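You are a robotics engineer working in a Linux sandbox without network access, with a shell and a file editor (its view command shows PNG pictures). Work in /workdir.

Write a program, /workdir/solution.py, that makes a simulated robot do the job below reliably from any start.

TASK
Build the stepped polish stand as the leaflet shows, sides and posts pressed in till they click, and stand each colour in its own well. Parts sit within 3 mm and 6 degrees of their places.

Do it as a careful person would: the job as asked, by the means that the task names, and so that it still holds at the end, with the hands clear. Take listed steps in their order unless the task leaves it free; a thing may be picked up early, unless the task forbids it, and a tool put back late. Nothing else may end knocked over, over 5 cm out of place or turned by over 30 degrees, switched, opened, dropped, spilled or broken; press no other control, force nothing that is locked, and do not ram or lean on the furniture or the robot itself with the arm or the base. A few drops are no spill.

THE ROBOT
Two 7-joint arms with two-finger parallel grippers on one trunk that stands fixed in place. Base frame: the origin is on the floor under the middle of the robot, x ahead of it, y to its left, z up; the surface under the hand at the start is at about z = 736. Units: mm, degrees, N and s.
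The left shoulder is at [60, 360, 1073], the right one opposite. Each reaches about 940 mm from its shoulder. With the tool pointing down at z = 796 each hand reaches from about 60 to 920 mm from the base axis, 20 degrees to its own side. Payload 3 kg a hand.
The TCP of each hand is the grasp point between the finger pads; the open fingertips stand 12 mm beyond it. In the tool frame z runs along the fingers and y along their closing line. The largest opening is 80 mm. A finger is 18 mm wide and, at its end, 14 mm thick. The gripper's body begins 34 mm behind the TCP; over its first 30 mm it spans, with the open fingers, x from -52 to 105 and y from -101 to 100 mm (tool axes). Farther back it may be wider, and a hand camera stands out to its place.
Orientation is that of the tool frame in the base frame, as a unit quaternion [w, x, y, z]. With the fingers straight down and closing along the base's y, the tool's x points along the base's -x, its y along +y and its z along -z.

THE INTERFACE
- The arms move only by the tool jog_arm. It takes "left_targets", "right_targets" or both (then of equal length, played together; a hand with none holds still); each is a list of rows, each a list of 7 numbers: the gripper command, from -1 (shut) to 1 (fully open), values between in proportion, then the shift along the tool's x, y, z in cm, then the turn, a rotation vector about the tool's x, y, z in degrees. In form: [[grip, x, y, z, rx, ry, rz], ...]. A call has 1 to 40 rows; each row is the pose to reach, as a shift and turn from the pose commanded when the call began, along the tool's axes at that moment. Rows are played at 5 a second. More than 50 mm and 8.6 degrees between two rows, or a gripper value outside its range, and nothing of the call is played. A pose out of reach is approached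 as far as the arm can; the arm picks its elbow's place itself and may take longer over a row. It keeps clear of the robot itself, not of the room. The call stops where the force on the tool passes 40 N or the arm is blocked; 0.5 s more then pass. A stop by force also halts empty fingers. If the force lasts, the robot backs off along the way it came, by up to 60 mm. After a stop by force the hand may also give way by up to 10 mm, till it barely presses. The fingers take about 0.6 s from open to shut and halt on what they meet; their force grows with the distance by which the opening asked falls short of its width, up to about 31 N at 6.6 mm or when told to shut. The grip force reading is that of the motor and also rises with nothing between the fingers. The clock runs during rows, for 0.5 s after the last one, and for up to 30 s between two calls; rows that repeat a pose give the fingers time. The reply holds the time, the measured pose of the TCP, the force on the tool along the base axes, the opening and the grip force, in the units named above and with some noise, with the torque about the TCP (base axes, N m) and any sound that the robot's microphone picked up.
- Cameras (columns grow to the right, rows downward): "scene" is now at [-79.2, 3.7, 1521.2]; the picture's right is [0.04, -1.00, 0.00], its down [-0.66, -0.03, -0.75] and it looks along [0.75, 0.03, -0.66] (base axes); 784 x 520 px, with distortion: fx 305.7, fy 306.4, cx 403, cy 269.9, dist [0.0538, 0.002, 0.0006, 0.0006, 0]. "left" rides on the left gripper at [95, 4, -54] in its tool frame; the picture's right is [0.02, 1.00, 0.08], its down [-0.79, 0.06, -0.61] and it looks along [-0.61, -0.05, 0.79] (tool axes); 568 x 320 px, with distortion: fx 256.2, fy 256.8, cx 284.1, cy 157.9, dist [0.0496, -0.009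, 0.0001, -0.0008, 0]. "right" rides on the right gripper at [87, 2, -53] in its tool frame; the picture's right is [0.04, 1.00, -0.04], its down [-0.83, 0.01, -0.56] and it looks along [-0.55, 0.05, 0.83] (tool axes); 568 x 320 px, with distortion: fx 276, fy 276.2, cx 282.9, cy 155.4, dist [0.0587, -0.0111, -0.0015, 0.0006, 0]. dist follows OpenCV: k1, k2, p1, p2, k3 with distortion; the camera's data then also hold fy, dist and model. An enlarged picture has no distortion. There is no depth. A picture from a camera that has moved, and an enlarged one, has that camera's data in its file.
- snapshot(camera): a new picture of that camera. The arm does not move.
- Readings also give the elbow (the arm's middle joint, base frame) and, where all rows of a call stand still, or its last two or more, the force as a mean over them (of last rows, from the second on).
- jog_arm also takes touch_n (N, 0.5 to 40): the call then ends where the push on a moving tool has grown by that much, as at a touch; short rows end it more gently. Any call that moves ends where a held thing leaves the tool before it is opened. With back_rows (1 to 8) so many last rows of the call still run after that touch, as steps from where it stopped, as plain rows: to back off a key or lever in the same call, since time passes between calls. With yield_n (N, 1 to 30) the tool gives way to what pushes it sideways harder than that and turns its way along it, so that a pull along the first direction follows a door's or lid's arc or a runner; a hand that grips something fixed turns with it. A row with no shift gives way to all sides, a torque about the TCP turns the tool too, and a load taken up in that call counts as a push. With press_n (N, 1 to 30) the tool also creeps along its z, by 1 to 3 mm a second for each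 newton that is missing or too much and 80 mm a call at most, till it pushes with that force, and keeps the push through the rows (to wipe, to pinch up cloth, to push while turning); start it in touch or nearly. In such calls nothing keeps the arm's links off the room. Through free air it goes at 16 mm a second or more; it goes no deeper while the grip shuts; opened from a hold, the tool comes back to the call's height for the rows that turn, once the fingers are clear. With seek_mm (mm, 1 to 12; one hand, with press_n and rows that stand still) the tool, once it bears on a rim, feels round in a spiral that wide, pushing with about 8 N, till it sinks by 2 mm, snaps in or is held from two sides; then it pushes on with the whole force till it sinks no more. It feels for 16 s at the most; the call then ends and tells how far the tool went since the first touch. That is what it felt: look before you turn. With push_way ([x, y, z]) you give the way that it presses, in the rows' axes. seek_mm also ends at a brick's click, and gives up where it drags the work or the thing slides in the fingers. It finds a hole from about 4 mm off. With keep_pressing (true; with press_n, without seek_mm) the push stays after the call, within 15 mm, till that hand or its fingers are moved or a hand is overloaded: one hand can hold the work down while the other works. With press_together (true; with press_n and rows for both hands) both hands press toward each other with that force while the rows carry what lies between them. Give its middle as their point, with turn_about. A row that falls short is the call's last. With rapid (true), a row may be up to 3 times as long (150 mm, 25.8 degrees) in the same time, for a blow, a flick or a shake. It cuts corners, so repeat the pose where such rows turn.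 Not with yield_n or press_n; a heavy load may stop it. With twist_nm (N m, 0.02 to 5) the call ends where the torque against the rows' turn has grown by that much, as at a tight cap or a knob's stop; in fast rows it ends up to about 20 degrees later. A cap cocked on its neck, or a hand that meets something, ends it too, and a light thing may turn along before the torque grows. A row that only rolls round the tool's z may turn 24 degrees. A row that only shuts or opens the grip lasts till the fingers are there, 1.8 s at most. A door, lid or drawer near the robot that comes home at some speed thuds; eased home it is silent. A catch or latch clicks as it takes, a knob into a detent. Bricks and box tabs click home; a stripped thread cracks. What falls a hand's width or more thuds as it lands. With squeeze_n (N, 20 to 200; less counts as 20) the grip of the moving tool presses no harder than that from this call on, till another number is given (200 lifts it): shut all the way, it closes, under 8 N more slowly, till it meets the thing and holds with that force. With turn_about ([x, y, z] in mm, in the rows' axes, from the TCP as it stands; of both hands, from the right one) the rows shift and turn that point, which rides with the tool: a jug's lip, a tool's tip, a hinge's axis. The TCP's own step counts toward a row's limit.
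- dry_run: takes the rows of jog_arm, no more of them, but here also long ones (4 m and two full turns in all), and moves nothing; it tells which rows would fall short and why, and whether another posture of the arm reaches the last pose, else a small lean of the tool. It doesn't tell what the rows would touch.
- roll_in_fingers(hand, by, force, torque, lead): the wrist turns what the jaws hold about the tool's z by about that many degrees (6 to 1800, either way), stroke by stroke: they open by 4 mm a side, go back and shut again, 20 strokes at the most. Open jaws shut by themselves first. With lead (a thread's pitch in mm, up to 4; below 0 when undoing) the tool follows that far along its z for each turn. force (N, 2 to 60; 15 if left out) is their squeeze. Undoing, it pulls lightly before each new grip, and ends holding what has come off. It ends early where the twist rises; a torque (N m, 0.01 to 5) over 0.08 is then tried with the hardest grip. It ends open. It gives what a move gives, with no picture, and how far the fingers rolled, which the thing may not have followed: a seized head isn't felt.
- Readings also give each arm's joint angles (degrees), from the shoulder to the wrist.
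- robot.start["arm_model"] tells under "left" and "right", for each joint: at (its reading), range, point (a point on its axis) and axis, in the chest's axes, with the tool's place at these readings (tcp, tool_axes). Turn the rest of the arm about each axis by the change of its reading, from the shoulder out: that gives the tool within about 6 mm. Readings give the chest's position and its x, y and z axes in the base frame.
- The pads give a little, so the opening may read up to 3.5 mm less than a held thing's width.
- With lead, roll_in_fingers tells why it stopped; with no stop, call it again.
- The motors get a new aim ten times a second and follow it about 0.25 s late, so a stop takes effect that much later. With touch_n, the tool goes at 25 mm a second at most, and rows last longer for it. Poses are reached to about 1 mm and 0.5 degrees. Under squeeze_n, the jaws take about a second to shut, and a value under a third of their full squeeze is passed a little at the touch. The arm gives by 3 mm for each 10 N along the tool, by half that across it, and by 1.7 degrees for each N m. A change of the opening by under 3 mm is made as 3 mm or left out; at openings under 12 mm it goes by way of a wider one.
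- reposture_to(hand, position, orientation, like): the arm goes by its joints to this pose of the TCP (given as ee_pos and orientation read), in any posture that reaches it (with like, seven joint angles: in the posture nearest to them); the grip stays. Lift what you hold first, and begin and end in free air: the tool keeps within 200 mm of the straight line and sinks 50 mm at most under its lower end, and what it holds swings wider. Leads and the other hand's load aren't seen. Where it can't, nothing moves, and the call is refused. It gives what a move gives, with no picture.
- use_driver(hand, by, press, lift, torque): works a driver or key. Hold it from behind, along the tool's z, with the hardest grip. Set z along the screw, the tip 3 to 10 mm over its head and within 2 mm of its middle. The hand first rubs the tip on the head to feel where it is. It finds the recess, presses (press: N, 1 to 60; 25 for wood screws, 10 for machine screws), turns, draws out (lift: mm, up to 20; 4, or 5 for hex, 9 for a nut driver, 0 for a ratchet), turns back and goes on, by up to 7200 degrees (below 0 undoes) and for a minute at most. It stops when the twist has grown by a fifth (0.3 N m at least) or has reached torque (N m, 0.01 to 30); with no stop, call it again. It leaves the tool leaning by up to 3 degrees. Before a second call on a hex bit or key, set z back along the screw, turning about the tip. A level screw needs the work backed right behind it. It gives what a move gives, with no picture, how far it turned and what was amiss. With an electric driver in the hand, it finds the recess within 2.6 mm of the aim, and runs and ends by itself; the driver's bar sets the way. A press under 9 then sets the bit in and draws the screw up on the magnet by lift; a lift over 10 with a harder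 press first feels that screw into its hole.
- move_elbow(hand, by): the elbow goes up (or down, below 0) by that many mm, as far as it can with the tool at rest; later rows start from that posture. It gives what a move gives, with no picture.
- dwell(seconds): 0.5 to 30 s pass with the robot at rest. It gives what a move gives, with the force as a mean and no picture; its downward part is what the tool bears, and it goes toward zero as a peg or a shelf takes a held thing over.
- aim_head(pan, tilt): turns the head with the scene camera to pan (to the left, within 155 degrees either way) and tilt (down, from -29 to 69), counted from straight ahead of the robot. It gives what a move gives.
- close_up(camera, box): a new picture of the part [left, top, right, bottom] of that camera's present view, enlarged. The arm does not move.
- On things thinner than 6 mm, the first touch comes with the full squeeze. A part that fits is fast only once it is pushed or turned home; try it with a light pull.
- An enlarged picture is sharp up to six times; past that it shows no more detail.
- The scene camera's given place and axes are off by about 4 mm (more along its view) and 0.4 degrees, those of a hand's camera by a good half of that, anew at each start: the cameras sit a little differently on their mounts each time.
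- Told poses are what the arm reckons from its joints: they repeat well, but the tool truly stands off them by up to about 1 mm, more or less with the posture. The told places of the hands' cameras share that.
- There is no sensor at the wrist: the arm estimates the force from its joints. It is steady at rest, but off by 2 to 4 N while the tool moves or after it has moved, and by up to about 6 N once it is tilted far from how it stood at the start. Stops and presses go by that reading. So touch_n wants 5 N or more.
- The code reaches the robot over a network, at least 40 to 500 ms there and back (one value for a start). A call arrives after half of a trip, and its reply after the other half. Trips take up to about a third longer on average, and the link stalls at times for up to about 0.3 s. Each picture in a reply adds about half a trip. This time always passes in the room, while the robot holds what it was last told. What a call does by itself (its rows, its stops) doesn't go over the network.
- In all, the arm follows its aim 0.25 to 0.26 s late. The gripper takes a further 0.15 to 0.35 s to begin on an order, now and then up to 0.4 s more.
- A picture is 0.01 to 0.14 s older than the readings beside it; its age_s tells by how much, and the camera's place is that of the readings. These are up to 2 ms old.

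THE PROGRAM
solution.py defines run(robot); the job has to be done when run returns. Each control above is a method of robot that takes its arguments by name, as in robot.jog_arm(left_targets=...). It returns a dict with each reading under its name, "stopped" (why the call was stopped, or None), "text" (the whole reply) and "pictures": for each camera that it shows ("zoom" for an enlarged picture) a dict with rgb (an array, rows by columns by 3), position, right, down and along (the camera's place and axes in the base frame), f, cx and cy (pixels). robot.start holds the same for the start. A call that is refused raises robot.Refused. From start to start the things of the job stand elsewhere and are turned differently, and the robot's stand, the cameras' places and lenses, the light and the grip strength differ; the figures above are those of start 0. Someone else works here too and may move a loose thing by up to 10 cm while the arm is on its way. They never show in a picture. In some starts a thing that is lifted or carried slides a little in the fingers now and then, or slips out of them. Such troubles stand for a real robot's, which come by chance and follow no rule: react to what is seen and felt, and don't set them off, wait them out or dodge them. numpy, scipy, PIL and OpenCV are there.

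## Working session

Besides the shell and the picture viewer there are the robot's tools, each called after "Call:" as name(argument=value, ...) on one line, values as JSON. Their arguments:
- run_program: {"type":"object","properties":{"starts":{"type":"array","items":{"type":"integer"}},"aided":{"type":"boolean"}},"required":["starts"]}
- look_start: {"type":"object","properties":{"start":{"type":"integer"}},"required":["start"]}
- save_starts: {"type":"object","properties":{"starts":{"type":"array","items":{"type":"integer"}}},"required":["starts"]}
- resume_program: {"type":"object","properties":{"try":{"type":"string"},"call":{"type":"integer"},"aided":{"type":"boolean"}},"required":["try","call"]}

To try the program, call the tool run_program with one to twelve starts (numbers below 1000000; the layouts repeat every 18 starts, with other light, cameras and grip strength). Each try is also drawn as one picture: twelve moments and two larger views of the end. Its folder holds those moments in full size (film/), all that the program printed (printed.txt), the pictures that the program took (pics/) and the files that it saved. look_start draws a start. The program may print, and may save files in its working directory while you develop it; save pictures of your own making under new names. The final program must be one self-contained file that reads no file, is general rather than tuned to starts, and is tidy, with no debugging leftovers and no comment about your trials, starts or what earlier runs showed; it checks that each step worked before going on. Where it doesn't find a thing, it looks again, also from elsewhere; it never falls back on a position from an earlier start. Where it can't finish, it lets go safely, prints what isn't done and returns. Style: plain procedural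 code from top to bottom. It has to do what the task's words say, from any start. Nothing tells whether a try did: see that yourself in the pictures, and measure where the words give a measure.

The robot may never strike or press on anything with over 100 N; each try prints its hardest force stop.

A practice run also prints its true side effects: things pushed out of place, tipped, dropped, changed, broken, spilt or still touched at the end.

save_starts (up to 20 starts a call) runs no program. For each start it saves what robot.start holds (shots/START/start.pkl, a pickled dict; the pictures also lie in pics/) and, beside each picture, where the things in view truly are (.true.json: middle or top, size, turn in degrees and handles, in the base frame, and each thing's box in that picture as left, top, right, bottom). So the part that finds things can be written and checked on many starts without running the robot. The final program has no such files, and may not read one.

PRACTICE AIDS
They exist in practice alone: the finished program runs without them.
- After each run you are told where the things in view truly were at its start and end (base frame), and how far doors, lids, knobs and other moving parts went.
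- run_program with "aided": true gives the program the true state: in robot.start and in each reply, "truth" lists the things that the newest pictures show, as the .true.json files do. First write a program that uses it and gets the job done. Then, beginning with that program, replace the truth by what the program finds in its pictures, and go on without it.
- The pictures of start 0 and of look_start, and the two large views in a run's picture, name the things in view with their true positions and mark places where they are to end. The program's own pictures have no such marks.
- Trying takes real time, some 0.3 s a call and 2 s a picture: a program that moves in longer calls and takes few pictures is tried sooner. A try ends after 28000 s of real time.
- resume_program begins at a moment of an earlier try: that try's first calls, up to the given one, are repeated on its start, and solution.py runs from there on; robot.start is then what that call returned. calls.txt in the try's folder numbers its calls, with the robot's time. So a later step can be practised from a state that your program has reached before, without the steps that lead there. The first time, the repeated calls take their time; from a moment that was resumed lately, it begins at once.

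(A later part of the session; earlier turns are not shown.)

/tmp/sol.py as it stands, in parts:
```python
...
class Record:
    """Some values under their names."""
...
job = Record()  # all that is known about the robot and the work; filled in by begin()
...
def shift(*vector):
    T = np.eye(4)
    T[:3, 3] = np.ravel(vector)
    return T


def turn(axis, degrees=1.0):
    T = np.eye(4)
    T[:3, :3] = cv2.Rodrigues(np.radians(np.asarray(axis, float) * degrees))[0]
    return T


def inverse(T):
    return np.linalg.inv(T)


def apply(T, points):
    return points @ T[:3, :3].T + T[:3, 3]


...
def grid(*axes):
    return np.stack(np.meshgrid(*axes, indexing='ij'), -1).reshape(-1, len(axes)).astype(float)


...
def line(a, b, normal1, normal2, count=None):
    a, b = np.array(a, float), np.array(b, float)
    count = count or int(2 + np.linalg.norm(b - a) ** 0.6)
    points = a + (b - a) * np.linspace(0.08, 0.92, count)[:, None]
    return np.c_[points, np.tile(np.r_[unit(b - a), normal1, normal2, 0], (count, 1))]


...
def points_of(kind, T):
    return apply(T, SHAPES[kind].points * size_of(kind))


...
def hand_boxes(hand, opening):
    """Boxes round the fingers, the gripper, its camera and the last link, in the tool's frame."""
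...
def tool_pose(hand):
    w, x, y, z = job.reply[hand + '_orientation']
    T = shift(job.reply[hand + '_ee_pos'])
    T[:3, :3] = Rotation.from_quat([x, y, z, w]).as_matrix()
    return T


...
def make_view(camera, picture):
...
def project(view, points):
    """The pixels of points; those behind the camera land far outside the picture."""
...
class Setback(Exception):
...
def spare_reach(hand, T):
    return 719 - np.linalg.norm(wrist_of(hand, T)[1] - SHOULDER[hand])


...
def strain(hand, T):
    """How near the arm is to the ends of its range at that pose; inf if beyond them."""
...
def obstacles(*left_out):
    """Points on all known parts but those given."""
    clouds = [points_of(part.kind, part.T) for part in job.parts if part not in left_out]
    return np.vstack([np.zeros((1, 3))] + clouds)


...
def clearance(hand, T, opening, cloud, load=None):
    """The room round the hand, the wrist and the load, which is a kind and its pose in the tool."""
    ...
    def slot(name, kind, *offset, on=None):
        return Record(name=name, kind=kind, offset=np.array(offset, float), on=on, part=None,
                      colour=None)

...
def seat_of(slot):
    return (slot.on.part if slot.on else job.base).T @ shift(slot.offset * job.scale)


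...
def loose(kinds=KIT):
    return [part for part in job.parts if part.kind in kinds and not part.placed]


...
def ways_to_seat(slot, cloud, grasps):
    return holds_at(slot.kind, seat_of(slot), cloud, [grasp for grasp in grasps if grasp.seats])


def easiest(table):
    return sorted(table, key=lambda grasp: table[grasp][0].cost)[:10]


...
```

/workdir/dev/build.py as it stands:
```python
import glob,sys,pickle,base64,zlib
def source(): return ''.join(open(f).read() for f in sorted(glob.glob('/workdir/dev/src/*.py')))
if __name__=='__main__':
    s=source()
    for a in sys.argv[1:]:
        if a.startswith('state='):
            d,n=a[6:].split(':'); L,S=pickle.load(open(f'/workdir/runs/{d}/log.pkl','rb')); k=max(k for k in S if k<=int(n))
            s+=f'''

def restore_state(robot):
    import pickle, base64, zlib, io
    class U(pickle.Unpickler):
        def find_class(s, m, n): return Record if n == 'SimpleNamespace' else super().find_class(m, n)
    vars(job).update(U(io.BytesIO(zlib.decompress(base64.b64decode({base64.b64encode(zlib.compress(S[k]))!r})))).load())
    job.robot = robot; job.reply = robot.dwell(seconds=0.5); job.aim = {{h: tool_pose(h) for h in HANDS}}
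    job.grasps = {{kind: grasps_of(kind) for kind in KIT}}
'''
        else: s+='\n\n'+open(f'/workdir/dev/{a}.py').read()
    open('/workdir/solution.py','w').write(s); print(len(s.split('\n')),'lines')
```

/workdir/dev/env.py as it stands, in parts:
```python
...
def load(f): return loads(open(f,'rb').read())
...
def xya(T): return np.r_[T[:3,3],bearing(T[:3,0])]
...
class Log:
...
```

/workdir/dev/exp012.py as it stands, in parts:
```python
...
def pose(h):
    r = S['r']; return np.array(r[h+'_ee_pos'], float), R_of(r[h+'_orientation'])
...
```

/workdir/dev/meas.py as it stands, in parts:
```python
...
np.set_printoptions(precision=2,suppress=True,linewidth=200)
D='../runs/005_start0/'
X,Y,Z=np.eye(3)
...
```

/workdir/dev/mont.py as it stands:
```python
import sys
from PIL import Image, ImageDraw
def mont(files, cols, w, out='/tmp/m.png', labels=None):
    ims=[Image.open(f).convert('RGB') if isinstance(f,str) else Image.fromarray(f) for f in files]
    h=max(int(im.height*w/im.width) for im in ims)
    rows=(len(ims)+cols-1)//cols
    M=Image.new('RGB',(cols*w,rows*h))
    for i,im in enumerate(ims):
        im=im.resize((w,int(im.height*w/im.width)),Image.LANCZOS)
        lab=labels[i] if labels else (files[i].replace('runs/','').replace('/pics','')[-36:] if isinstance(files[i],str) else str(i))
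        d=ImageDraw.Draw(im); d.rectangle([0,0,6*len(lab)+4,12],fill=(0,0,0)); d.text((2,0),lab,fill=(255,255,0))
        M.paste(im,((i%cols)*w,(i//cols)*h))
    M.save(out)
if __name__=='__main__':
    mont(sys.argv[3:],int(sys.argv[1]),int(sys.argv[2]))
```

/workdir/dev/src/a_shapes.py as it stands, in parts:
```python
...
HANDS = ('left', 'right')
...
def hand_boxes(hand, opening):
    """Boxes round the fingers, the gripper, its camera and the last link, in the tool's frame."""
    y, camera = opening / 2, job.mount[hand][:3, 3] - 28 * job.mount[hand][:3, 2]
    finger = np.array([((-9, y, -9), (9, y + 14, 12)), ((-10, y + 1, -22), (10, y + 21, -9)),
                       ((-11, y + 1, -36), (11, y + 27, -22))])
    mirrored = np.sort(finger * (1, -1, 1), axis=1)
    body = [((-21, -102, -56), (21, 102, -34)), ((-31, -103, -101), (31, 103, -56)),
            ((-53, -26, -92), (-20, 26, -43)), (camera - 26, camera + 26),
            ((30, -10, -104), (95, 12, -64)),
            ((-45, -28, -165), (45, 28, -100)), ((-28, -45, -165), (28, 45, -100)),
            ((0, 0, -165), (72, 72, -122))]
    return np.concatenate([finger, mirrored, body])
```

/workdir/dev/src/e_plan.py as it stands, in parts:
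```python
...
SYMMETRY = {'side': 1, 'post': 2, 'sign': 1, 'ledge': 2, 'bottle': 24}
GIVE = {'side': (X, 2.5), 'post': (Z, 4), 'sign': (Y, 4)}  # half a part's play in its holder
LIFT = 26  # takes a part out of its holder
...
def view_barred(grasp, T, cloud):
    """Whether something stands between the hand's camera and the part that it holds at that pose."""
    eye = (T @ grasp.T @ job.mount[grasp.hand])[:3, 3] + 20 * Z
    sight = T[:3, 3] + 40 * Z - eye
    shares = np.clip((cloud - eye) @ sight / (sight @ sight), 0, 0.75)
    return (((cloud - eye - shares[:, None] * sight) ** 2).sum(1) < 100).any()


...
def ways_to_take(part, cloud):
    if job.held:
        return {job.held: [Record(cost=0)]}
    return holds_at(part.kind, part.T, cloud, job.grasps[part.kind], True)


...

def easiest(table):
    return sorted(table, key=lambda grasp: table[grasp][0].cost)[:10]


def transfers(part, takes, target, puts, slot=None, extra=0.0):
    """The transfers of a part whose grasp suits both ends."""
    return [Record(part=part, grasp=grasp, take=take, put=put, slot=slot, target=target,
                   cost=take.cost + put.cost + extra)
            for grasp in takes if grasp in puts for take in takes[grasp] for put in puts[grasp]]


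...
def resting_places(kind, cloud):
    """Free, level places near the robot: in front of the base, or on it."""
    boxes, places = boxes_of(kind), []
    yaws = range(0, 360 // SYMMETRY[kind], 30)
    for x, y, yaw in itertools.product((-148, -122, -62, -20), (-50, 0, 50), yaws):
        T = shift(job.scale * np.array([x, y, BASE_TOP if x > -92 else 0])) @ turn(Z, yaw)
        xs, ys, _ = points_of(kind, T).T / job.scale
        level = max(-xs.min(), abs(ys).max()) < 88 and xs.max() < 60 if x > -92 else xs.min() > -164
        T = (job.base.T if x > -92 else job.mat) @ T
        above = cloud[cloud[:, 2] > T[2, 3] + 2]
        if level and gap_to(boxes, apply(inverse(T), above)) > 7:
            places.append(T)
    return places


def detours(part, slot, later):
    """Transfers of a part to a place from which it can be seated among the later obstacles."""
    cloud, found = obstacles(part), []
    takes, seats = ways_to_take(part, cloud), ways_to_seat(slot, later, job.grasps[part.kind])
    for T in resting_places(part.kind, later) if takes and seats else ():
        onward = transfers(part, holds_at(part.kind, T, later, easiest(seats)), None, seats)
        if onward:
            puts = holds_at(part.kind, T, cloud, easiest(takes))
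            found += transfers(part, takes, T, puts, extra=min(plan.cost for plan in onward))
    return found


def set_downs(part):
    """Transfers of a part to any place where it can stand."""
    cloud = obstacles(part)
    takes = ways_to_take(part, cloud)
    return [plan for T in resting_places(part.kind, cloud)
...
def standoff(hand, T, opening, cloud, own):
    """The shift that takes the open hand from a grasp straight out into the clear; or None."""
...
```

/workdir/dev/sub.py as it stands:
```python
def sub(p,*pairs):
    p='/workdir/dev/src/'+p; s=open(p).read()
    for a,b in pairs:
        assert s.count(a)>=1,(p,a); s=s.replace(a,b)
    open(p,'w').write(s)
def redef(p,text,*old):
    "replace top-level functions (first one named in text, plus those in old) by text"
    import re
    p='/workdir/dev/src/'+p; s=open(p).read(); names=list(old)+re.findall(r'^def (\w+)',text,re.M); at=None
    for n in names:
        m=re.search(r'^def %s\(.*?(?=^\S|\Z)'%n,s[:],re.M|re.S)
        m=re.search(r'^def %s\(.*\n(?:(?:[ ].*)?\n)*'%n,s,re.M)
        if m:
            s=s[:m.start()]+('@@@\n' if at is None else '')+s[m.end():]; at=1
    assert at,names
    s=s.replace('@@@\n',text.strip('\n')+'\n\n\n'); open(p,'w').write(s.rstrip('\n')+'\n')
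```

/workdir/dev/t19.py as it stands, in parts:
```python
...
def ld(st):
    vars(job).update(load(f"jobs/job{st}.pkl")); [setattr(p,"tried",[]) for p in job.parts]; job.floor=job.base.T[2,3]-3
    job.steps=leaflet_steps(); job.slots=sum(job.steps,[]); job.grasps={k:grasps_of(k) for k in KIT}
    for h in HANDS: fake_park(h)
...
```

```bash
cd /workdir/dev && python3 - <<'E'
from sub import *
sub('e_plan.py',("GIVE = {'side': (X, 2.5), 'post': (Z, 4), 'sign': (Y, 4)}  # half a part's play in its holder","GIVE = {'side': 2.5, 'post': 4, 'sign': 4}  # half the angle by which a part can turn in its holder"))
redef('e_plan.py','''
def spins_of(kind, grasp, taking):
    """Turns that leave a part as it is or that the closing fingers may give it, with their costs."""
    axis = Z if kind == 'post' else np.cross(grasp.T[:3, 1], Z)
    pivot = shift(grasp.T[:3, 3] * (grasp.width > 20))  # along its rails the foot slides freely
    gives = range(-2, 3) if taking and kind in GIVE else [0]
    return [(turn(Z, 360 * k / SYMMETRY[kind]) @ pivot @ turn(axis, give * GIVE.get(kind, 0))
             @ inverse(pivot), 1.2 * abs(give)) for k in range(SYMMETRY[kind]) for give in gives]


def holds_at(kind, T, cloud, grasps, taking=False):
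    """For each of the grasps, the two easiest ways to hold a part at that pose."""
    table = {}
    for grasp in grasps:
        ways = []
        for spin, cost in spins_of(kind, grasp, taking):
            cost += grasp.cost / 2 + strain(grasp.hand, T @ spin @ grasp.T)
            room = cost < np.inf and clearance(grasp.hand, T @ spin @ grasp.T, grasp.opening, cloud)
            if room > 1:
                ways.append(Record(cost=cost + 5 / room + 2 * view_barred(grasp, T @ spin, cloud),
                                   spin=spin, opening=grasp.opening + np.clip(room - 3, 0, 3)))
        if ways:
            table[grasp] = sorted(ways, key=lambda way: way.cost)[:2]
    return table
''')
E
python3 t11.py 2 10 11; python3 - <<'E'
from t19 import *
ld(6); p=loose(['sign'])[0]; cloud=obstacles(p)
tk=ways_to_take(p,cloud)
for g,ws in tk.items():
  for w in ws:
    T=p.T@w.spin@g.T; wi=standoff(g.hand,T,w.opening,cloud,points_of('sign',p.T))
    print(g.hand,g.T[:3,3],round(np.degrees(np.arcsin(g.T[2,0]))),w.cost,spare_reach(g.hand,T),wi is not None and wi[:3,3],[round(clearance(g.hand,shift(0,0,z)@T,5,cloud),1) for z in (0,9,18,26)],clearance(g.hand,T,w.opening,points_of('sign',p.T)))
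sides, posts, (sign,), ledges = job.steps[:4]
later = np.vstack([obstacles(p)] + [points_of(slot.kind, seat_of(slot)) for slot in sides + posts])
print(len(detours(p,sign,later)), len(resting_places('sign',later)))
ld(12)
for s in job.slots[:7]:
    q=loose([s.kind])[0]; q.T=seat_of(s); q.placed=True; s.part=q
p=loose(['ledge'])[0]; cloud=obstacles(p); s=job.slots[7]; print(job.scale,xya(p.T))
for g in job.grasps['ledge']:
  for k in (0,180):
    T=seat_of(s)@turn(Z,k)@g.T; c=clearance(g.hand,T,g.opening,cloud)
    if c>-1: print(g.hand,g.T[:3,3],round(np.degrees(np.arcsin(g.T[2,0]))),round(g.width),k,'room %.1f spare %.0f strain %.1f'%(c,spare_reach(g.hand,T),strain(g.hand,T)),[ (round(clearance(g.hand,p.T@turn(Z,j)@g.T,g.opening,cloud),1),round(strain(g.hand,p.T@turn(Z,j)@g.T),1)) for j in (0,180)])
E
```

```text
== 10 13 side>:r2.7/t30/w46/y0/r30,78 side:l0.4/t5/w9/y0/r229,157 side>:l10.0/t45/w46/y9/r4,63 side:l1.0/t15/w9/y0/r259,86  8s
== 11 14 side>:l2.1/t25/w46/y0/r42,193 side:l0.5/t5/w9/y0/r97,161 side>:l7.0/t45/w46/y0/r4,76 side:l1.2/t10/w9/y0/r259,82  8s
right [  0.   -95.61  48.29] 45 7.312377726818372 4.018654354861269 [-10.25 -26.65  28.01] [np.float64(14.1), np.float64(22.7), 25, 25] 4.265238226524403
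right [  0.   -95.61  48.29] 50 7.236433050590358 5.113222754120443 [-10.44 -29.03  25.46] [np.float64(8.8), np.float64(17.2), 25, 25] 4.265238226524403
right [  0.   -95.61  48.29] 55 8.393398172419102 5.376039547701225 [-10.55 -31.19  22.72] [np.float64(2.9), np.float64(11.4), np.float64(17.7), np.float64(22.8)] 2.765238226524403
0 12
0.9396922144452344 [798.01 186.03 754.45 165.21]
left [  0.   -95.85  15.29] -60 41 0 room 3.1 spare -188 strain inf [(np.float64(-79.2), inf), (np.float64(-79.2), inf)]
left [  0.   -95.85  15.29] -60 41 180 room 3.1 spare 34 strain 0.5 [(np.float64(-79.2), inf), (np.float64(-79.2), inf)]
left [  0.   -95.85  15.76] -55 41 0 room 3.4 spare -179 strain inf [(np.float64(-69.4), inf), (np.float64(-69.4), inf)]
left [  0.   -95.85  15.76] -55 41 180 room 3.4 spare 35 strain 0.5 [(np.float64(-69.4), inf), (np.float64(-69.4), inf)]
left [  0.   -95.85  16.11] -50 41 0 room 4.0 spare -169 strain inf [(np.float64(-58.9), inf), (np.float64(-58.9), inf)]
left [  0.   -95.85  16.11] -50 41 180 room 4.0 spare 36 strain 0.5 [(np.float64(-58.9), inf), (np.float64(-58.9), inf)]
left [  0.   -95.85  16.35] -45 41 0 room 4.7 spare -159 strain inf [(np.float64(-48.1), inf), (np.float64(-48.1), inf)]
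left [  0.   -95.85  16.35] -45 41 180 room 4.7 spare 36 strain 0.5 [(np.float64(-48.1), inf), (np.float64(-48.1), inf)]
left [  0.   -95.85  16.48] -40 41 0 room 4.3 spare -149 strain inf [(np.float64(-36.8), inf), (np.float64(-36.8), inf)]
left [  0.   -95.85  16.48] -40 41 180 room 4.3 spare 35 strain 0.5 [(np.float64(-36.8), inf), (np.float64(-36.8), inf)]
left [  0.   -95.85  16.49] -35 41 0 room 2.5 spare -138 strain inf [(np.float64(-25.1), inf), (np.float64(-25.1), inf)]
left [  0.   -95.85  16.49] -35 41 180 room 2.5 spare 34 strain 0.6 [(np.float64(-25.1), inf), (np.float64(-25.1), inf)]
left [  0.   -95.85  16.39] -30 41 0 room 0.6 spare -128 strain inf [(np.float64(-13.3), np.float64(2.0)), (np.float64(-24.2), inf)]
left [  0.   -95.85  16.39] -30 41 180 room 0.6 spare 32 strain 0.6 [(np.float64(-13.3), np.float64(2.0)), (np.float64(-24.2), inf)]
left [-2.74  0.   18.81] -20 17 0 room 0.3 spare 36 strain 0.5 [(np.float64(7.5), inf), (np.float64(7.5), np.float64(0.0))]
left [ 0.   95.85 16.39] 30 41 0 room 0.1 spare 32 strain 0.9 [(np.float64(-19.2), np.float64(1.2)), (np.float64(4.5), np.float64(2.0))]
left [ 0.   95.85 16.39] 30 41 180 room 0.6 spare -128 strain inf [(np.float64(-19.2), np.float64(1.2)), (np.float64(4.5), np.float64(2.0))]
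left [ 0.   95.85 16.49] 35 41 0 room 0.1 spare 34 strain 0.7 [(np.float64(-18.1), np.float64(1.5)), (np.float64(4.5), inf)]
left [ 0.   95.85 16.49] 35 41 180 room 3.5 spare -138 strain inf [(np.float64(-18.1), np.float64(1.5)), (np.float64(4.5), inf)]
left [ 0.   95.85 16.48] 40 41 0 room 0.1 spare 35 strain 0.6 [(np.float64(-19.4), np.float64(2.0)), (np.float64(4.5), inf)]
left [ 0.   95.85 16.48] 40 41 180 room 4.3 spare -149 strain inf [(np.float64(-19.4), np.float64(2.0)), (np.float64(4.5), inf)]
left [ 0.   95.85 16.35] 45 41 0 room 0.1 spare 36 strain 0.5 [(np.float64(-21.6), inf), (np.float64(4.5), inf)]
left [ 0.   95.85 16.35] 45 41 180 room 4.7 spare -159 strain inf [(np.float64(-21.6), inf), (np.float64(4.5), inf)]
left [ 0.   95.85 16.11] 50 41 0 room 0.1 spare 36 strain 0.5 [(np.float64(-25.1), inf), (np.float64(1.9), inf)]
left [ 0.   95.85 16.11] 50 41 180 room 4.0 spare -169 strain inf [(np.float64(-25.1), inf), (np.float64(1.9), inf)]
left [ 0.   95.85 15.76] 55 41 0 room 0.1 spare 35 strain 0.5 [(np.float64(-29.0), inf), (np.float64(-4.2), inf)]
left [ 0.   95.85 15.76] 55 41 180 room 3.4 spare -179 strain inf [(np.float64(-29.0), inf), (np.float64(-4.2), inf)]
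left [ 0.   95.85 15.29] 60 41 0 room 0.1 spare 34 strain 0.5 [(np.float64(-30.6), inf), (np.float64(-10.2), inf)]
left [ 0.   95.85 15.29] 60 41 180 room 3.1 spare -188 strain inf [(np.float64(-30.6), inf), (np.float64(-10.2), inf)]
right [  0.   -95.85  15.29] -60 41 0 room 3.1 spare 127 strain 0.2 [(np.float64(-71.7), inf), (np.float64(-71.7), np.float64(2.0))]
right [  0.   -95.85  15.29] -60 41 180 room 3.1 spare -143 strain inf [(np.float64(-71.7), inf), (np.float64(-71.7), np.float64(2.0))]
right [  0.   -95.85  15.76] -55 41 0 room 3.4 spare 128 strain 0.1 [(np.float64(-61.9), inf), (np.float64(-61.9), np.float64(1.5))]
right [  0.   -95.85  15.76] -55 41 180 room 3.4 spare -133 strain inf [(np.float64(-61.9), inf), (np.float64(-61.9), np.float64(1.5))]
right [  0.   -95.85  16.11] -50 41 0 room 4.0 spare 128 strain 0.0 [(np.float64(-51.5), inf), (np.float64(-51.5), np.float64(1.1))]
right [  0.   -95.85  16.11] -50 41 180 room 4.0 spare -122 strain inf [(np.float64(-51.5), inf), (np.float64(-51.5), np.float64(1.1))]
right [  0.   -95.85  16.35] -45 41 0 room 4.7 spare 127 strain 0.0 [(np.float64(-40.7), inf), (np.float64(-40.7), np.float64(0.9))]
right [  0.   -95.85  16.35] -45 41 180 room 4.7 spare -110 strain inf [(np.float64(-40.7), inf), (np.float64(-40.7), np.float64(0.9))]
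right [  0.   -95.85  16.48] -40 41 0 room 4.3 spare 125 strain 0.0 [(np.float64(-29.6), inf), (np.float64(-29.6), np.float64(0.9))]
right [  0.   -95.85  16.48] -40 41 180 room 4.3 spare -98 strain inf [(np.float64(-29.6), inf), (np.float64(-29.6), np.float64(0.9))]
right [  0.   -95.85  16.49] -35 41 0 room 2.5 spare 123 strain 0.0 [(np.float64(-18.2), inf), (np.float64(-26.0), np.float64(1.1))]
right [  0.   -95.85  16.49] -35 41 180 room 2.5 spare -87 strain inf [(np.float64(-18.2), inf), (np.float64(-26.0), np.float64(1.1))]
right [  0.   -95.85  16.39] -30 41 0 room 0.6 spare 120 strain 0.0 [(np.float64(-6.7), inf), (np.float64(-19.3), np.float64(1.5))]
right [  0.   -95.85  16.39] -30 41 180 room 0.6 spare -75 strain inf [(np.float64(-6.7), inf), (np.float64(-19.3), np.float64(1.5))]
right [-2.74  0.   18.81] -20 17 0 room 0.3 spare 104 strain 0.0 [(np.float64(-4.2), inf), (np.float64(7.5), inf)]
right [ 0.   95.85 16.39] 30 41 0 room 0.6 spare -75 strain inf [(np.float64(-19.2), inf), (np.float64(4.5), inf)]
right [ 0.   95.85 16.39] 30 41 180 room 0.6 spare 120 strain 0.1 [(np.float64(-19.2), inf), (np.float64(4.5), inf)]
right [ 0.   95.85 16.49] 35 41 0 room 3.5 spare -87 strain inf [(np.float64(-18.1), np.float64(3.3)), (np.float64(4.5), inf)]
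right [ 0.   95.85 16.49] 35 41 180 room 1.2 spare 123 strain 0.0 [(np.float64(-18.1), np.float64(3.3)), (np.float64(4.5), inf)]
right [ 0.   95.85 16.48] 40 41 0 room 4.3 spare -98 strain inf [(np.float64(-19.4), np.float64(2.5)), (np.float64(4.5), inf)]
right [ 0.   95.85 16.48] 40 41 180 room 1.2 spare 125 strain 0.0 [(np.float64(-19.4), np.float64(2.5)), (np.float64(4.5), inf)]
right [ 0.   95.85 16.35] 45 41 0 room 4.7 spare -110 strain inf [(np.float64(-21.6), np.float64(1.9)), (np.float64(4.5), inf)]
right [ 0.   95.85 16.35] 45 41 180 room 1.2 spare 127 strain 0.0 [(np.float64(-21.6), np.float64(1.9)), (np.float64(4.5), inf)]
right [ 0.   95.85 16.11] 50 41 0 room 4.0 spare -122 strain inf [(np.float64(-25.1), np.float64(1.7)), (np.float64(1.9), inf)]
right [ 0.   95.85 16.11] 50 41 180 room 1.2 spare 128 strain 0.0 [(np.float64(-25.1), np.float64(1.7)), (np.float64(1.9), inf)]
right [ 0.   95.85 15.76] 55 41 0 room 3.4 spare -133 strain inf [(np.float64(-37.0), np.float64(1.8)), (np.float64(-4.2), inf)]
right [ 0.   95.85 15.76] 55 41 180 room 1.2 spare 128 strain 0.1 [(np.float64(-37.0), np.float64(1.8)), (np.float64(-4.2), inf)]
right [ 0.   95.85 15.29] 60 41 0 room 3.1 spare -143 strain inf [(np.float64(-42.6), np.float64(2.1)), (np.float64(-10.2), inf)]
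right [ 0.   95.85 15.29] 60 41 180 room 1.2 spare 127 strain 0.2 [(np.float64(-42.6), np.float64(2.1)), (np.float64(-10.2), inf)]
```

```bash
cd /workdir/dev && ls ../runs/006_start0/pics/*.png ../runs/005_start0/pics/*zoom.png | tr '\n' ' ' | sed 's#../runs/##g' | cut -c1-1500; python3 mont.py 6 330 $(ls ../runs/006_start0/pics/*.png | head -24)
```

```text
005_start0/pics/012_zoom.png 005_start0/pics/013_zoom.png 005_start0/pics/017_zoom.png 005_start0/pics/018_zoom.png 005_start0/pics/022_zoom.png 005_start0/pics/023_zoom.png 005_start0/pics/026_zoom.png 005_start0/pics/030_zoom.png 005_start0/pics/033_zoom.png 005_start0/pics/037_zoom.png 005_start0/pics/039_zoom.png 005_start0/pics/042_zoom.png 005_start0/pics/044_zoom.png 005_start0/pics/052_zoom.png 005_start0/pics/058_zoom.png 005_start0/pics/064_zoom.png 005_start0/pics/070_zoom.png 005_start0/pics/071_zoom.png 005_start0/pics/077_zoom.png 005_start0/pics/078_zoom.png 006_start0/pics/000_left.png 006_start0/pics/000_right.png 006_start0/pics/000_scene.png 006_start0/pics/002_scene.png 006_start0/pics/008_right.png 006_start0/pics/013_right.png 006_start0/pics/016_right.png 
```

View /tmp/m.png

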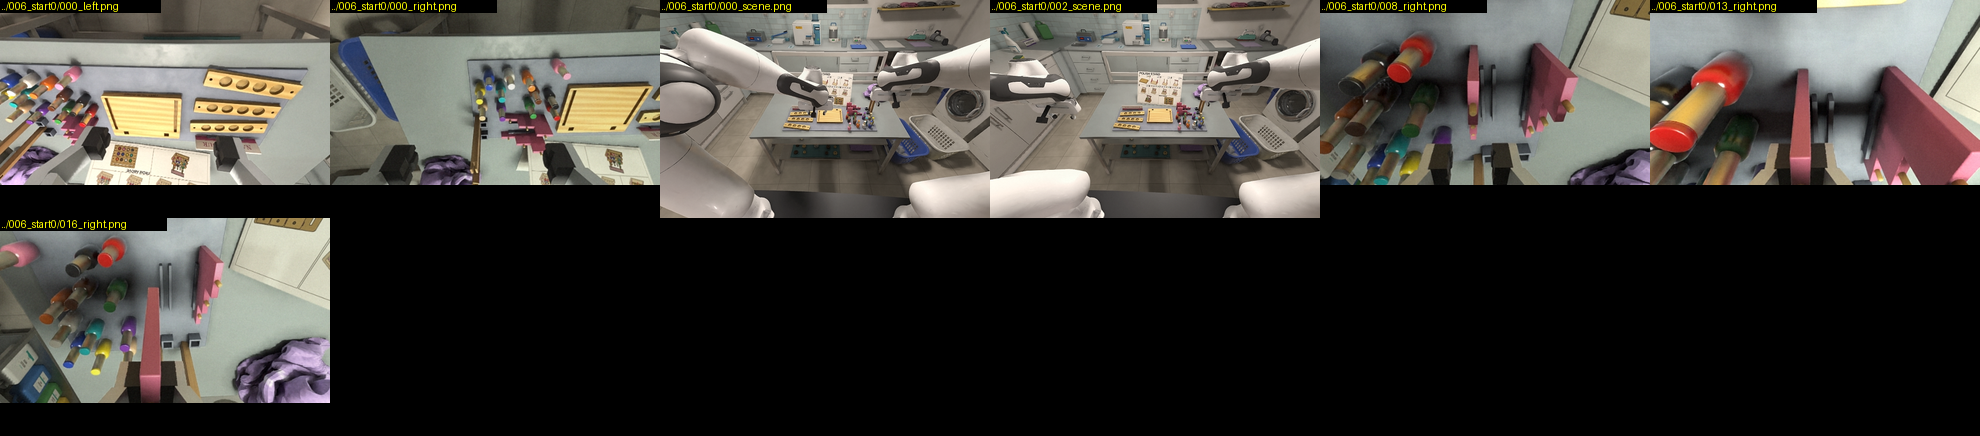

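```bash
cd /workdir/dev && ls ../runs/005_start0 ../runs/007_start0/pics ../runs/013_start0/pics | tr '\n' ' ' | sed 's/[0-9a-z_]*\.json//g' | cut -c1-900; python3 mont.py 3 520 ../runs/005_start0/pics/0{52,58,64,70,71,77}_zoom.png
```

```text
../runs/005_start0: L0.pkl L0a.pkl L0b.pkl L1.pkl L1a.pkl L1b.pkl L2.pkl L2a.pkl L2b.pkl L3.pkl L3a.pkl L4.pkl L4a.pkl L5.pkl L5a.pkl R0.pkl R0a.pkl R1.pkl R1a.pkl R2.pkl R2a.pkl R3.pkl R3a.pkl R3b.pkl R4.pkl R4a.pkl R4b.pkl calls.txt film film.png hand0.pkl hand1.pkl hand2.pkl hand3.pkl pics printed.txt sc0.pkl sc1.pkl solution.py  ../runs/007_start0/pics:  000_left.png  000_right.png  000_scene.png  002_scene.png  008_right.png  013_right.png  016_right.png  037_right.png  039_zoom.png  041_right.png  058_right.png  059_zoom.png  064_right.png  065_zoom.png  ../runs/013_start0/pics:  000_left.png  000_right.png  000_scene.png  004_scene.png 
```

View /tmp/m.png

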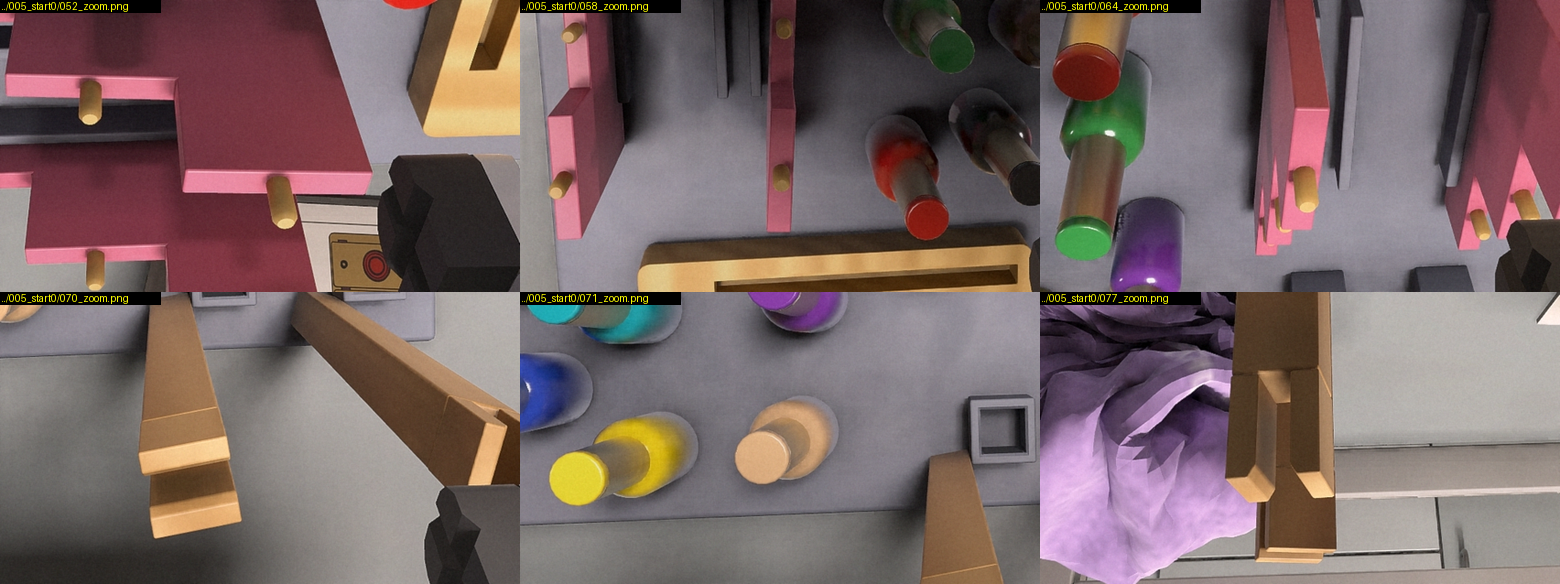

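```bash
cd /workdir/dev && grep -n "hand" ../runs/005_start0/solution.py | tail -8; python3 - <<'E'
from env import *
d=pickle.load(open('../runs/005_start0/hand0.pkl','rb')); print(type(d), [k for k in d] if isinstance(d,dict) else [type(x) for x in d])
E
```

```text
59:    sc=shot('sc1','scene'); zoom('hand0',sc,[500,150,1190],3)
60:    go('left',[500,100,1150],tool(-90,90)); zoom('hand1',sc,[500,190,1150],3)
61:    go('left',[500,100,1150],tool(-90,90)@Rz(-55)); zoom('hand2',sc,[500,190,1150],3)
62:    go('left',[500,100,1150],tool(-90,90)@Rz(-145)); zoom('hand3',sc,[500,190,1150],3)
<class 'dict'> ['position', 'right', 'down', 'along', 'f', 'cx', 'cy', 'age_s', 'rgb', 'cam', 'reading']
```

```bash
cd /workdir/dev && python3 - <<'E'
from env import *
vars(job).update(load('jobs/job0.pkl')); ims=[]
for k in range(4):
    d=pickle.load(open(f'../runs/005_start0/hand{k}.pkl','rb')); job.reply=d['reading']; v=make_view('scene',d); T=tool_pose('left')
    im=np.array(d['rgb']).copy()
    for lo,hi in hand_boxes('left',80)[[9,10,13]]:
        C=grid(*zip(lo,hi)); U=project(v,apply(T,C)).astype(int)
        for a in range(8):
            for b in (1,2,4):
                if not a&b: cv2.line(im,tuple(map(int,U[a])),tuple(map(int,U[a|b])),(0,255,0),1,cv2.LINE_AA)
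    ims.append(im)
Image.fromarray(np.vstack([np.hstack(ims[:2]),np.hstack(ims[2:])])).save('/tmp/m.png')
E
```

```text
Traceback (most recent call last):
  File "<stdin>", line 4, in <module>
  File "/tmp/sol.py", line 305, in make_view
    hands = [(tool_pose(h), hand_boxes(h, finger_gap(h))[:6 if h == camera else None]) for h in HANDS]
              ~~~~~~~~~^^^
  File "/tmp/sol.py", line 293, in tool_pose
    w, x, y, z = job.reply[hand + '_orientation']
                 ~~~~~~~~~^^^^^^^^^^^^^^^^^^^^^^^
KeyError: 'left_orientation'
```

View /tmp/m.png

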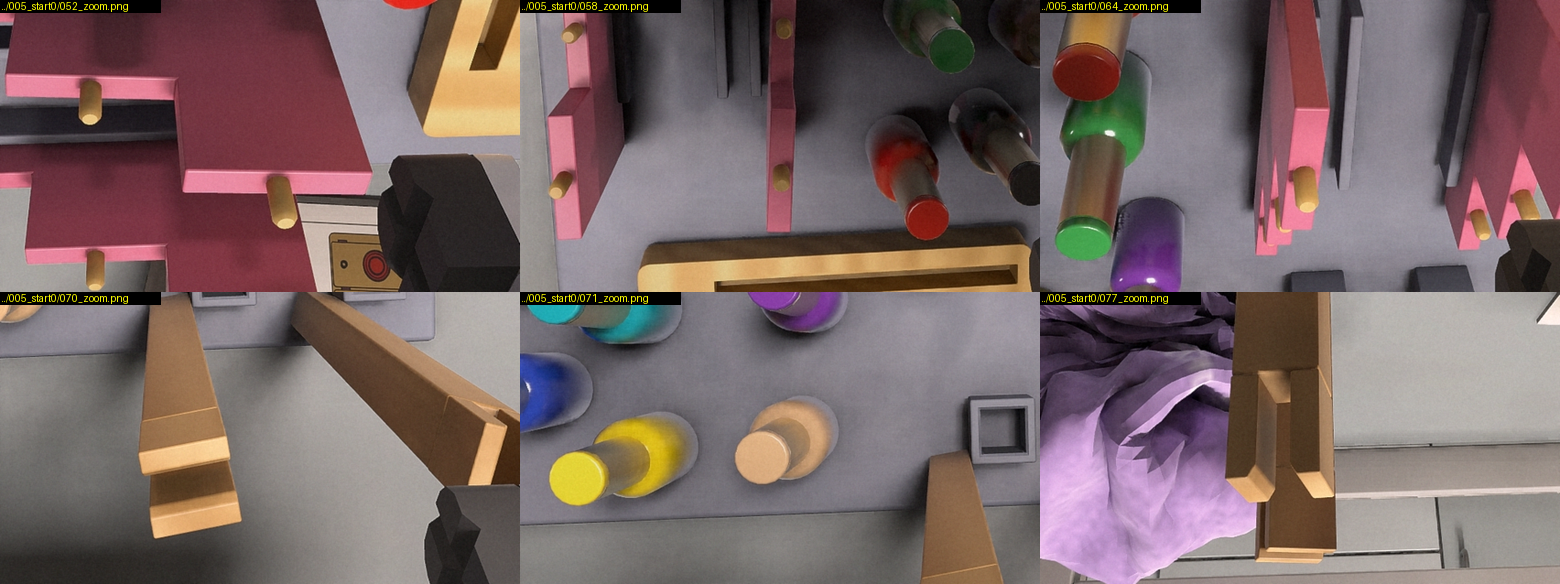

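```bash
cd /workdir/dev && grep -n -A4 "^def tool\|^def Rz\|^Rz" ../runs/005_start0/solution.py | head -14; python3 - <<'E'
from env import *
ns={}; exec(open('../runs/005_start0/solution.py').read(),ns)
vars(job).update(load('jobs/job0.pkl')); ims=[]; job.reply=Log('021_start4').start
for k,a in ((1,0),(2,-55),(3,-145)):
    d=pickle.load(open(f'../runs/005_start0/hand{k}.pkl','rb')); v=make_view('scene',d); T=shift(500,100,1150); T[:3,:3]=ns['tool'](-90,90)@ns['Rz'](a)
    im=np.array(d['rgb']).copy()
    for lo,hi in hand_boxes('left',80)[[9,10,13]]:
        C=grid(*zip(lo,hi)); U=project(v,apply(T,C)).astype(int)
        for a in range(8):
            for b in (1,2,4):
                if not a&b: cv2.line(im,tuple(map(int,U[a])),tuple(map(int,U[a|b])),(0,255,0),1,cv2.LINE_AA)
    ims.append(im[60:460,130:660])
Image.fromarray(np.hstack(ims)).save('/tmp/m.png')
E
```

```text
9:def Rz(a): return Rot.from_euler('z', a, degrees=True).as_matrix()
10-def Ry(a): return Rot.from_euler('y', a, degrees=True).as_matrix()
11-def Rx(a): return Rot.from_euler('x', a, degrees=True).as_matrix()
12-DOWN = np.diag([-1., 1, -1])
13-def rows_to(h, p, R, g, n=None):
--
26:def tool(az, tilt, flip=False):
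27-    """tool pointing toward azimuth az, tilt from vertical; flip: camera on the upper side"""
28-    return Rz(az)@Ry(-tilt)@DOWN@(Rz(180) if flip else np.eye(3))
29-def shot(name, cam, box=None):
30-    robot=S['robot']
```

View /tmp/m.png

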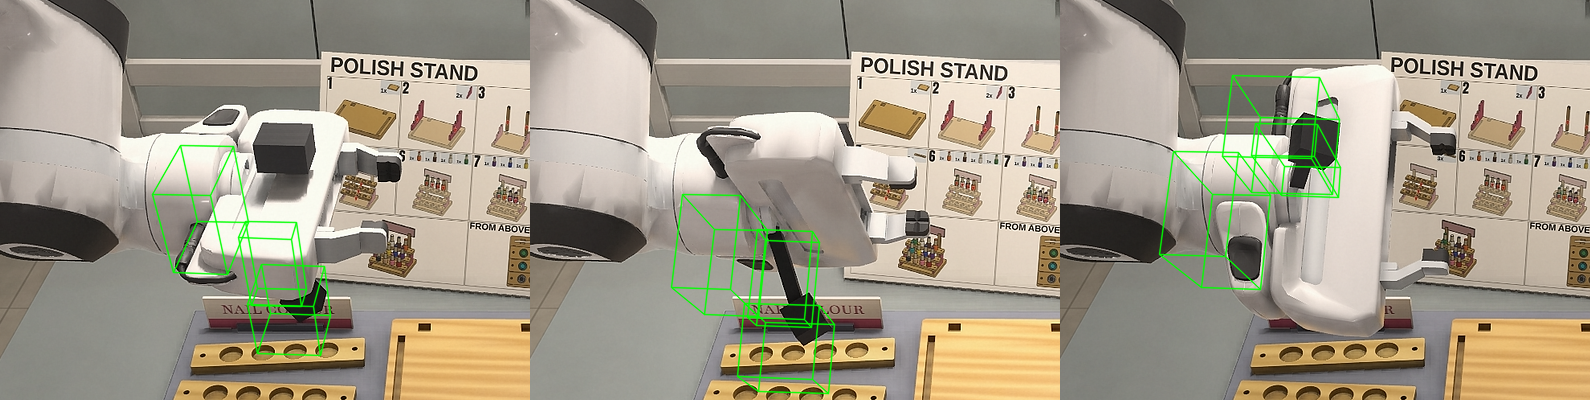

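```bash
cd /workdir/dev && python3 - <<'E'
from sub import *
sub('a_shapes.py',("job.mount[hand][:3, 3] - 28 * job.mount[hand][:3, 2]","job.mount[hand][:3, 3] - 14 * job.mount[hand][:3, 2]"),
("(camera - 26, camera + 26),\n            ((30, -10, -104), (95, 12, -64)),","(camera - (21, 17, 21), camera + (21, 17, 21)),\n            ((30, -10, -104), (90, 10, -60)),"))
sub('e_plan.py',("(-50, 0, 50), yaws)","(-90, -45, 0, 45, 90), yaws)"))
from env import *
ns={}; exec(open('../runs/005_start0/solution.py').read(),ns)
vars(job).update(load('jobs/job0.pkl')); ims=[]; job.reply=Log('021_start4').start
for k,a in ((1,0),(2,-55),(3,-145)):
    d=pickle.load(open(f'../runs/005_start0/hand{k}.pkl','rb')); v=make_view('scene',d); T=shift(500,100,1150); T[:3,:3]=ns['tool'](-90,90)@ns['Rz'](a)
    im=cv2.resize(np.array(d['rgb']),None,fx=2,fy=2)
    for lo,hi in hand_boxes('left',80)[[9]]:
        C=grid(*zip(lo,hi)); U=(2*project(v,apply(T,C))).astype(int)
        for a in range(8):
            for b in (1,2,4):
                if not a&b: cv2.line(im,tuple(map(int,U[a])),tuple(map(int,U[a|b])),(0,255,0),1,cv2.LINE_AA)
    x,y=U.mean(0).astype(int); ims.append(im[y-120:y+120,x-120:x+120])
Image.fromarray(np.hstack(ims)).save('/tmp/m.png')
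E
python3 t11.py 8 6 12
```

```text
== 6 -13 side:r2.8/t10/w9/y0/r141,78 side>:r1.6/t5/w45/y0/r89,226 side:r0.7/t5/w9/y0/r200,164 post:r0.8/t20/w15/y0/r219,58 post:r0.5/t5/w15/y0/r96,80 FAIL no way was found to fetch the sign 7s
== 12 -8 sign>:l3.7/t0/w5/y0/r7,142 side:r1.9/t15/w8/y0/r126,67 side:r4.2/t10/w8/y0/r77,155 post:r1.6/t30/w15/y0/r125,57 post:r0.6/t10/w15/y0/r112,73 sign:r1.1/t15/w5/y0/r187,32 ledg:l1.6/t5/w41/y0/r192,59 ledg:l2.9/t10/w17/y0/r142,45 ledg>:l9.0/t0/w17/y0/r42,134 ledg:l6.3/t45/w41/y96/r170,36  15s
```

View /tmp/m.png

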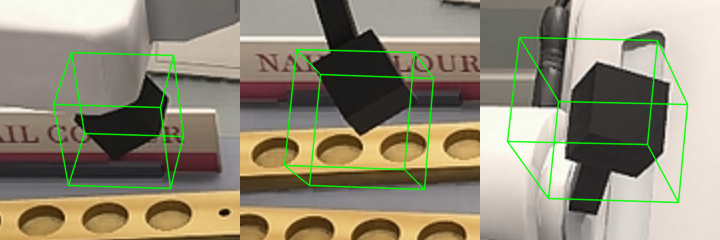

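```bash
cd /workdir/dev && python3 - <<'E'
from sub import *
sub('a_shapes.py',("job.mount[hand][:3, 3] - 14 * job.mount[hand][:3, 2]","job.mount[hand][:3, 3]"),
("(camera - (21, 17, 21), camera + (21, 17, 21)),","(camera - (24, 18, 27), camera + (21, 18, 17)),"))
from t19 import *
M=[]
for st in range(18):
    ld(st); M+=[job.mount[h][:3,3] for h in HANDS]
print(np.min(M,0),np.max(M,0))
ld(6); p=loose(['sign'])[0]; cloud=obstacles(p); tk=ways_to_take(p,cloud)
sides, posts, (sign,), ledges = job.steps[:4]
later = np.vstack([obstacles(p)] + [points_of(slot.kind, seat_of(slot)) for slot in sides + posts])
seats=ways_to_seat(sign, later, job.grasps['sign']); print(len(seats),[(g.hand[0],round(g.T[1,3]),round(np.degrees(np.arcsin(g.T[2,0])))) for g in easiest(seats)])
for T in resting_places('sign',later):
    print(xya(inverse(job.mat)@T).round(0),[(round(float(strain(g.hand,T@g.T)),1),round(clearance(g.hand,T@g.T,g.opening,cloud))) for g in tk],len(holds_at('sign',T,later,easiest(seats))))
E
```

```text
[ 84.1   -7.72 -59.02] [ 97.02   7.84 -45.74]
95 [('r', 0, -10), ('r', 0, -5), ('r', -29, -15), ('r', -29, -20), ('r', -29, -10), ('r', -29, -25), ('r', -29, -5), ('r', -29, -30), ('r', -29, -35), ('r', -29, 0)]
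[-143.    0.    0.    0.] [(1.4, -14), (1.6, -13), (1.8, -14)] 3
[-143.    0.    0.  180.] [(0.9, 23), (1.8, 18), (inf, 12)] 0
[-143.   43.    0.    0.] [(1.7, -11), (2.1, -11), (2.4, -15)] 10
[-143.   43.    0.  180.] [(inf, 23), (inf, 18), (inf, 12)] 0
[-118.    0.    0.    0.] [(1.0, -14), (1.3, -13), (1.4, -14)] 3
[-118.    0.    0.  180.] [(1.9, 14), (inf, 15), (inf, 12)] 0
[-118.   43.    0.    0.] [(1.3, -11), (1.7, -11), (1.9, -15)] 10
[-118.   43.    0.  180.] [(inf, 23), (inf, 18), (inf, 12)] 0
[-20.  -0.  19.  30.] [(0.1, -5), (0.1, -6), (0.2, -14)] 0
[-20.  -0.  19. 150.] [(inf, 25), (inf, 25), (inf, 25)] 0
[ -20.   -0.   19. -150.] [(0.2, 25), (0.2, 25), (0.3, 25)] 0
[-20.  -0.  19. -30.] [(inf, -10), (inf, -14), (inf, -15)] 0
```

```bash
cd /workdir/dev && python3 - <<'E'
from sub import *
sub('e_plan.py',("""def easiest(table):
    return sorted(table, key=lambda grasp: table[grasp][0].cost)[:10]""","""def easiest(table, count=10):
    return sorted(table, key=lambda grasp: table[grasp][0].cost)[:count]"""))
redef('e_plan.py','''
def detours(part, slot, later):
    """Transfers of a part to a place from which it can be seated among the later obstacles."""
    cloud, found = obstacles(part), []
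    takes, seats = ways_to_take(part, cloud), ways_to_seat(slot, later, job.grasps[part.kind])
    for count in (10, 100) if takes and seats else ():
        for T in resting_places(part.kind, later):
            puts = holds_at(part.kind, T, cloud, easiest(takes, count))
            retakes = puts and holds_at(part.kind, T, later, easiest(seats, count))
            if retakes:
                onward = min(plan.cost for plan in transfers(part, retakes, None, seats))
                found += transfers(part, takes, T, puts, extra=onward)
        if len(found) > 20:
            break
    return found
''')
E
(python3 t11.py 20 0 1 2 3 4 5 6 7 8 > /tmp/a.txt &  python3 t11.py 20 9 10 11 12 13 14 15 16 17 > /tmp/b.txt; wait); cat /tmp/a.txt /tmp/b.txt | sed -E 's/bott://g; s#/w[0-9]+/y0##g; s# [lr][0-2]\.[0-9]/t[0-9]+##g; s# [a-z]+:[lr][0-2]\.[0-9][^ ]*##g'
```

```text
== 0 2 side>:r2.4/t25/r52,68 ledg:l5.7/t40/w41/y95/r92,84  23s
== 1 -12 sign>:r9.8/t45/w5/y-96/r8,30 ledg:l3.4/t15/r142,39 ledg:l7.8/t20/r93,13  24s
== 2 3 side:r3.4/t15/r69,19 side:r4.5/t5/r8,89 post:r4.8/t30/r170,7 ledg:l5.6/t40/w42/y97/r109,111  21s
== 3 3 side>:r1.5/t5/r76,158 side>:r2.6/t25/r59,87 post:r4.1/t35/r168,10 ledg:l5.0/t20/r170,94  26s
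== 4 -8 sign>:l4.6/t10/r21,153 side>:r1.7/t0/r134,167 ledg:l3.0/t10/r159,41 ledg:l6.8/t40/w41/y96/r30,40 l3.3/t40  24s
== 5 2 side:r4.4/t15/r63,9 side:r5.6/t5/r11,82 post:r4.5/t35/r175,6 ledg:l5.7/t40/w43/y100/r71,103  20s
== 6 -13 sign>:r11.5/t45/w5/y-96/r4,24 side>:r1.7/t5/r89,156 ledg:l4.2/t20/r125,29 ledg>:l10.4/t10/r31,122 ledg:r6.7/t20/r175,128  23s
== 7 12 side:r4.6/t15/r32,60 side>:l3.6/t30/r18,208 post:r4.1/t30/r135,15 post>:r1.5/t30/r50,170 ledg:l5.6/t40/w42/y98/r311,170 r3.3/t30  25s
== 8 31 ledg:l5.7/t40/w41/y95/r346,260 l3.5/t30 l3.2/t30 l3.5/t30 l4.6/t10  18s
== 9 -7 sign>:l4.9/t10/r7,160 ledg:l6.4/t40/w42/y98/r42,43  24s
== 10 13 side>:r2.7/t30/r30,81 side>:l9.9/t45/w46/y9/r4,61 post>:r1.5/t25/r48,153 post>:r3.2/t40/r19,140 ledg:l5.6/t40/w44/y101/r235,131 r3.4/t40 r3.5/t30  29s
== 11 14 side>:l2.1/t25/r42,181 side>:l6.7/t45/r4,114 post>:r1.5/t30/r53,145 post>:r3.2/t45/r23,138 ledg:l5.6/t40/w43/y101/r237,134 l5.4/t40 l4.8/t30  29s
== 12 -8 sign>:l3.9/t0/r7,142 side:r3.2/t5/r74,141 ledg>:l9.8/t0/r42,134 ledg:l7.0/t35/w41/y96/r174,34  25s
== 13 -10 sign>:l4.8/t15/r6,128 side>:r1.7/t0/r138,167 ledg:l3.3/t10/r141,29 ledg:l7.7/t40/w42/y98/r25,20 l3.2/t30 r3.5/t30  23s
== 14 14 side>:l1.9/t20/r44,214 side>:l3.3/t40/r34,146 post:r3.0/t35/r104,18 post>:r1.8/t35/r45,158 ledg:l5.6/t40/w42/y97/r298,176  29s
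== 15 5 side>:r2.5/t25/r34,152 post>:r1.4/t20/r55,199 ledg:l5.7/t40/w43/y99/r229,97 r3.1/t30  23s
== 16 -2 sign>:l8.1/t5/r17,175 side:r3.4/t10/r29,107 post:r3.9/t35/r183,14 sign:l4.7/t30/w5/y89/r211,11 ledg:l5.3/t20/r131,57  18s
== 17 10 side:r3.6/t15/r25,77 side>:r2.9/t30/r33,85 post>:r1.1/t20/r67,198 ledg:l5.6/t40/w43/y100/r294,152  22s
```

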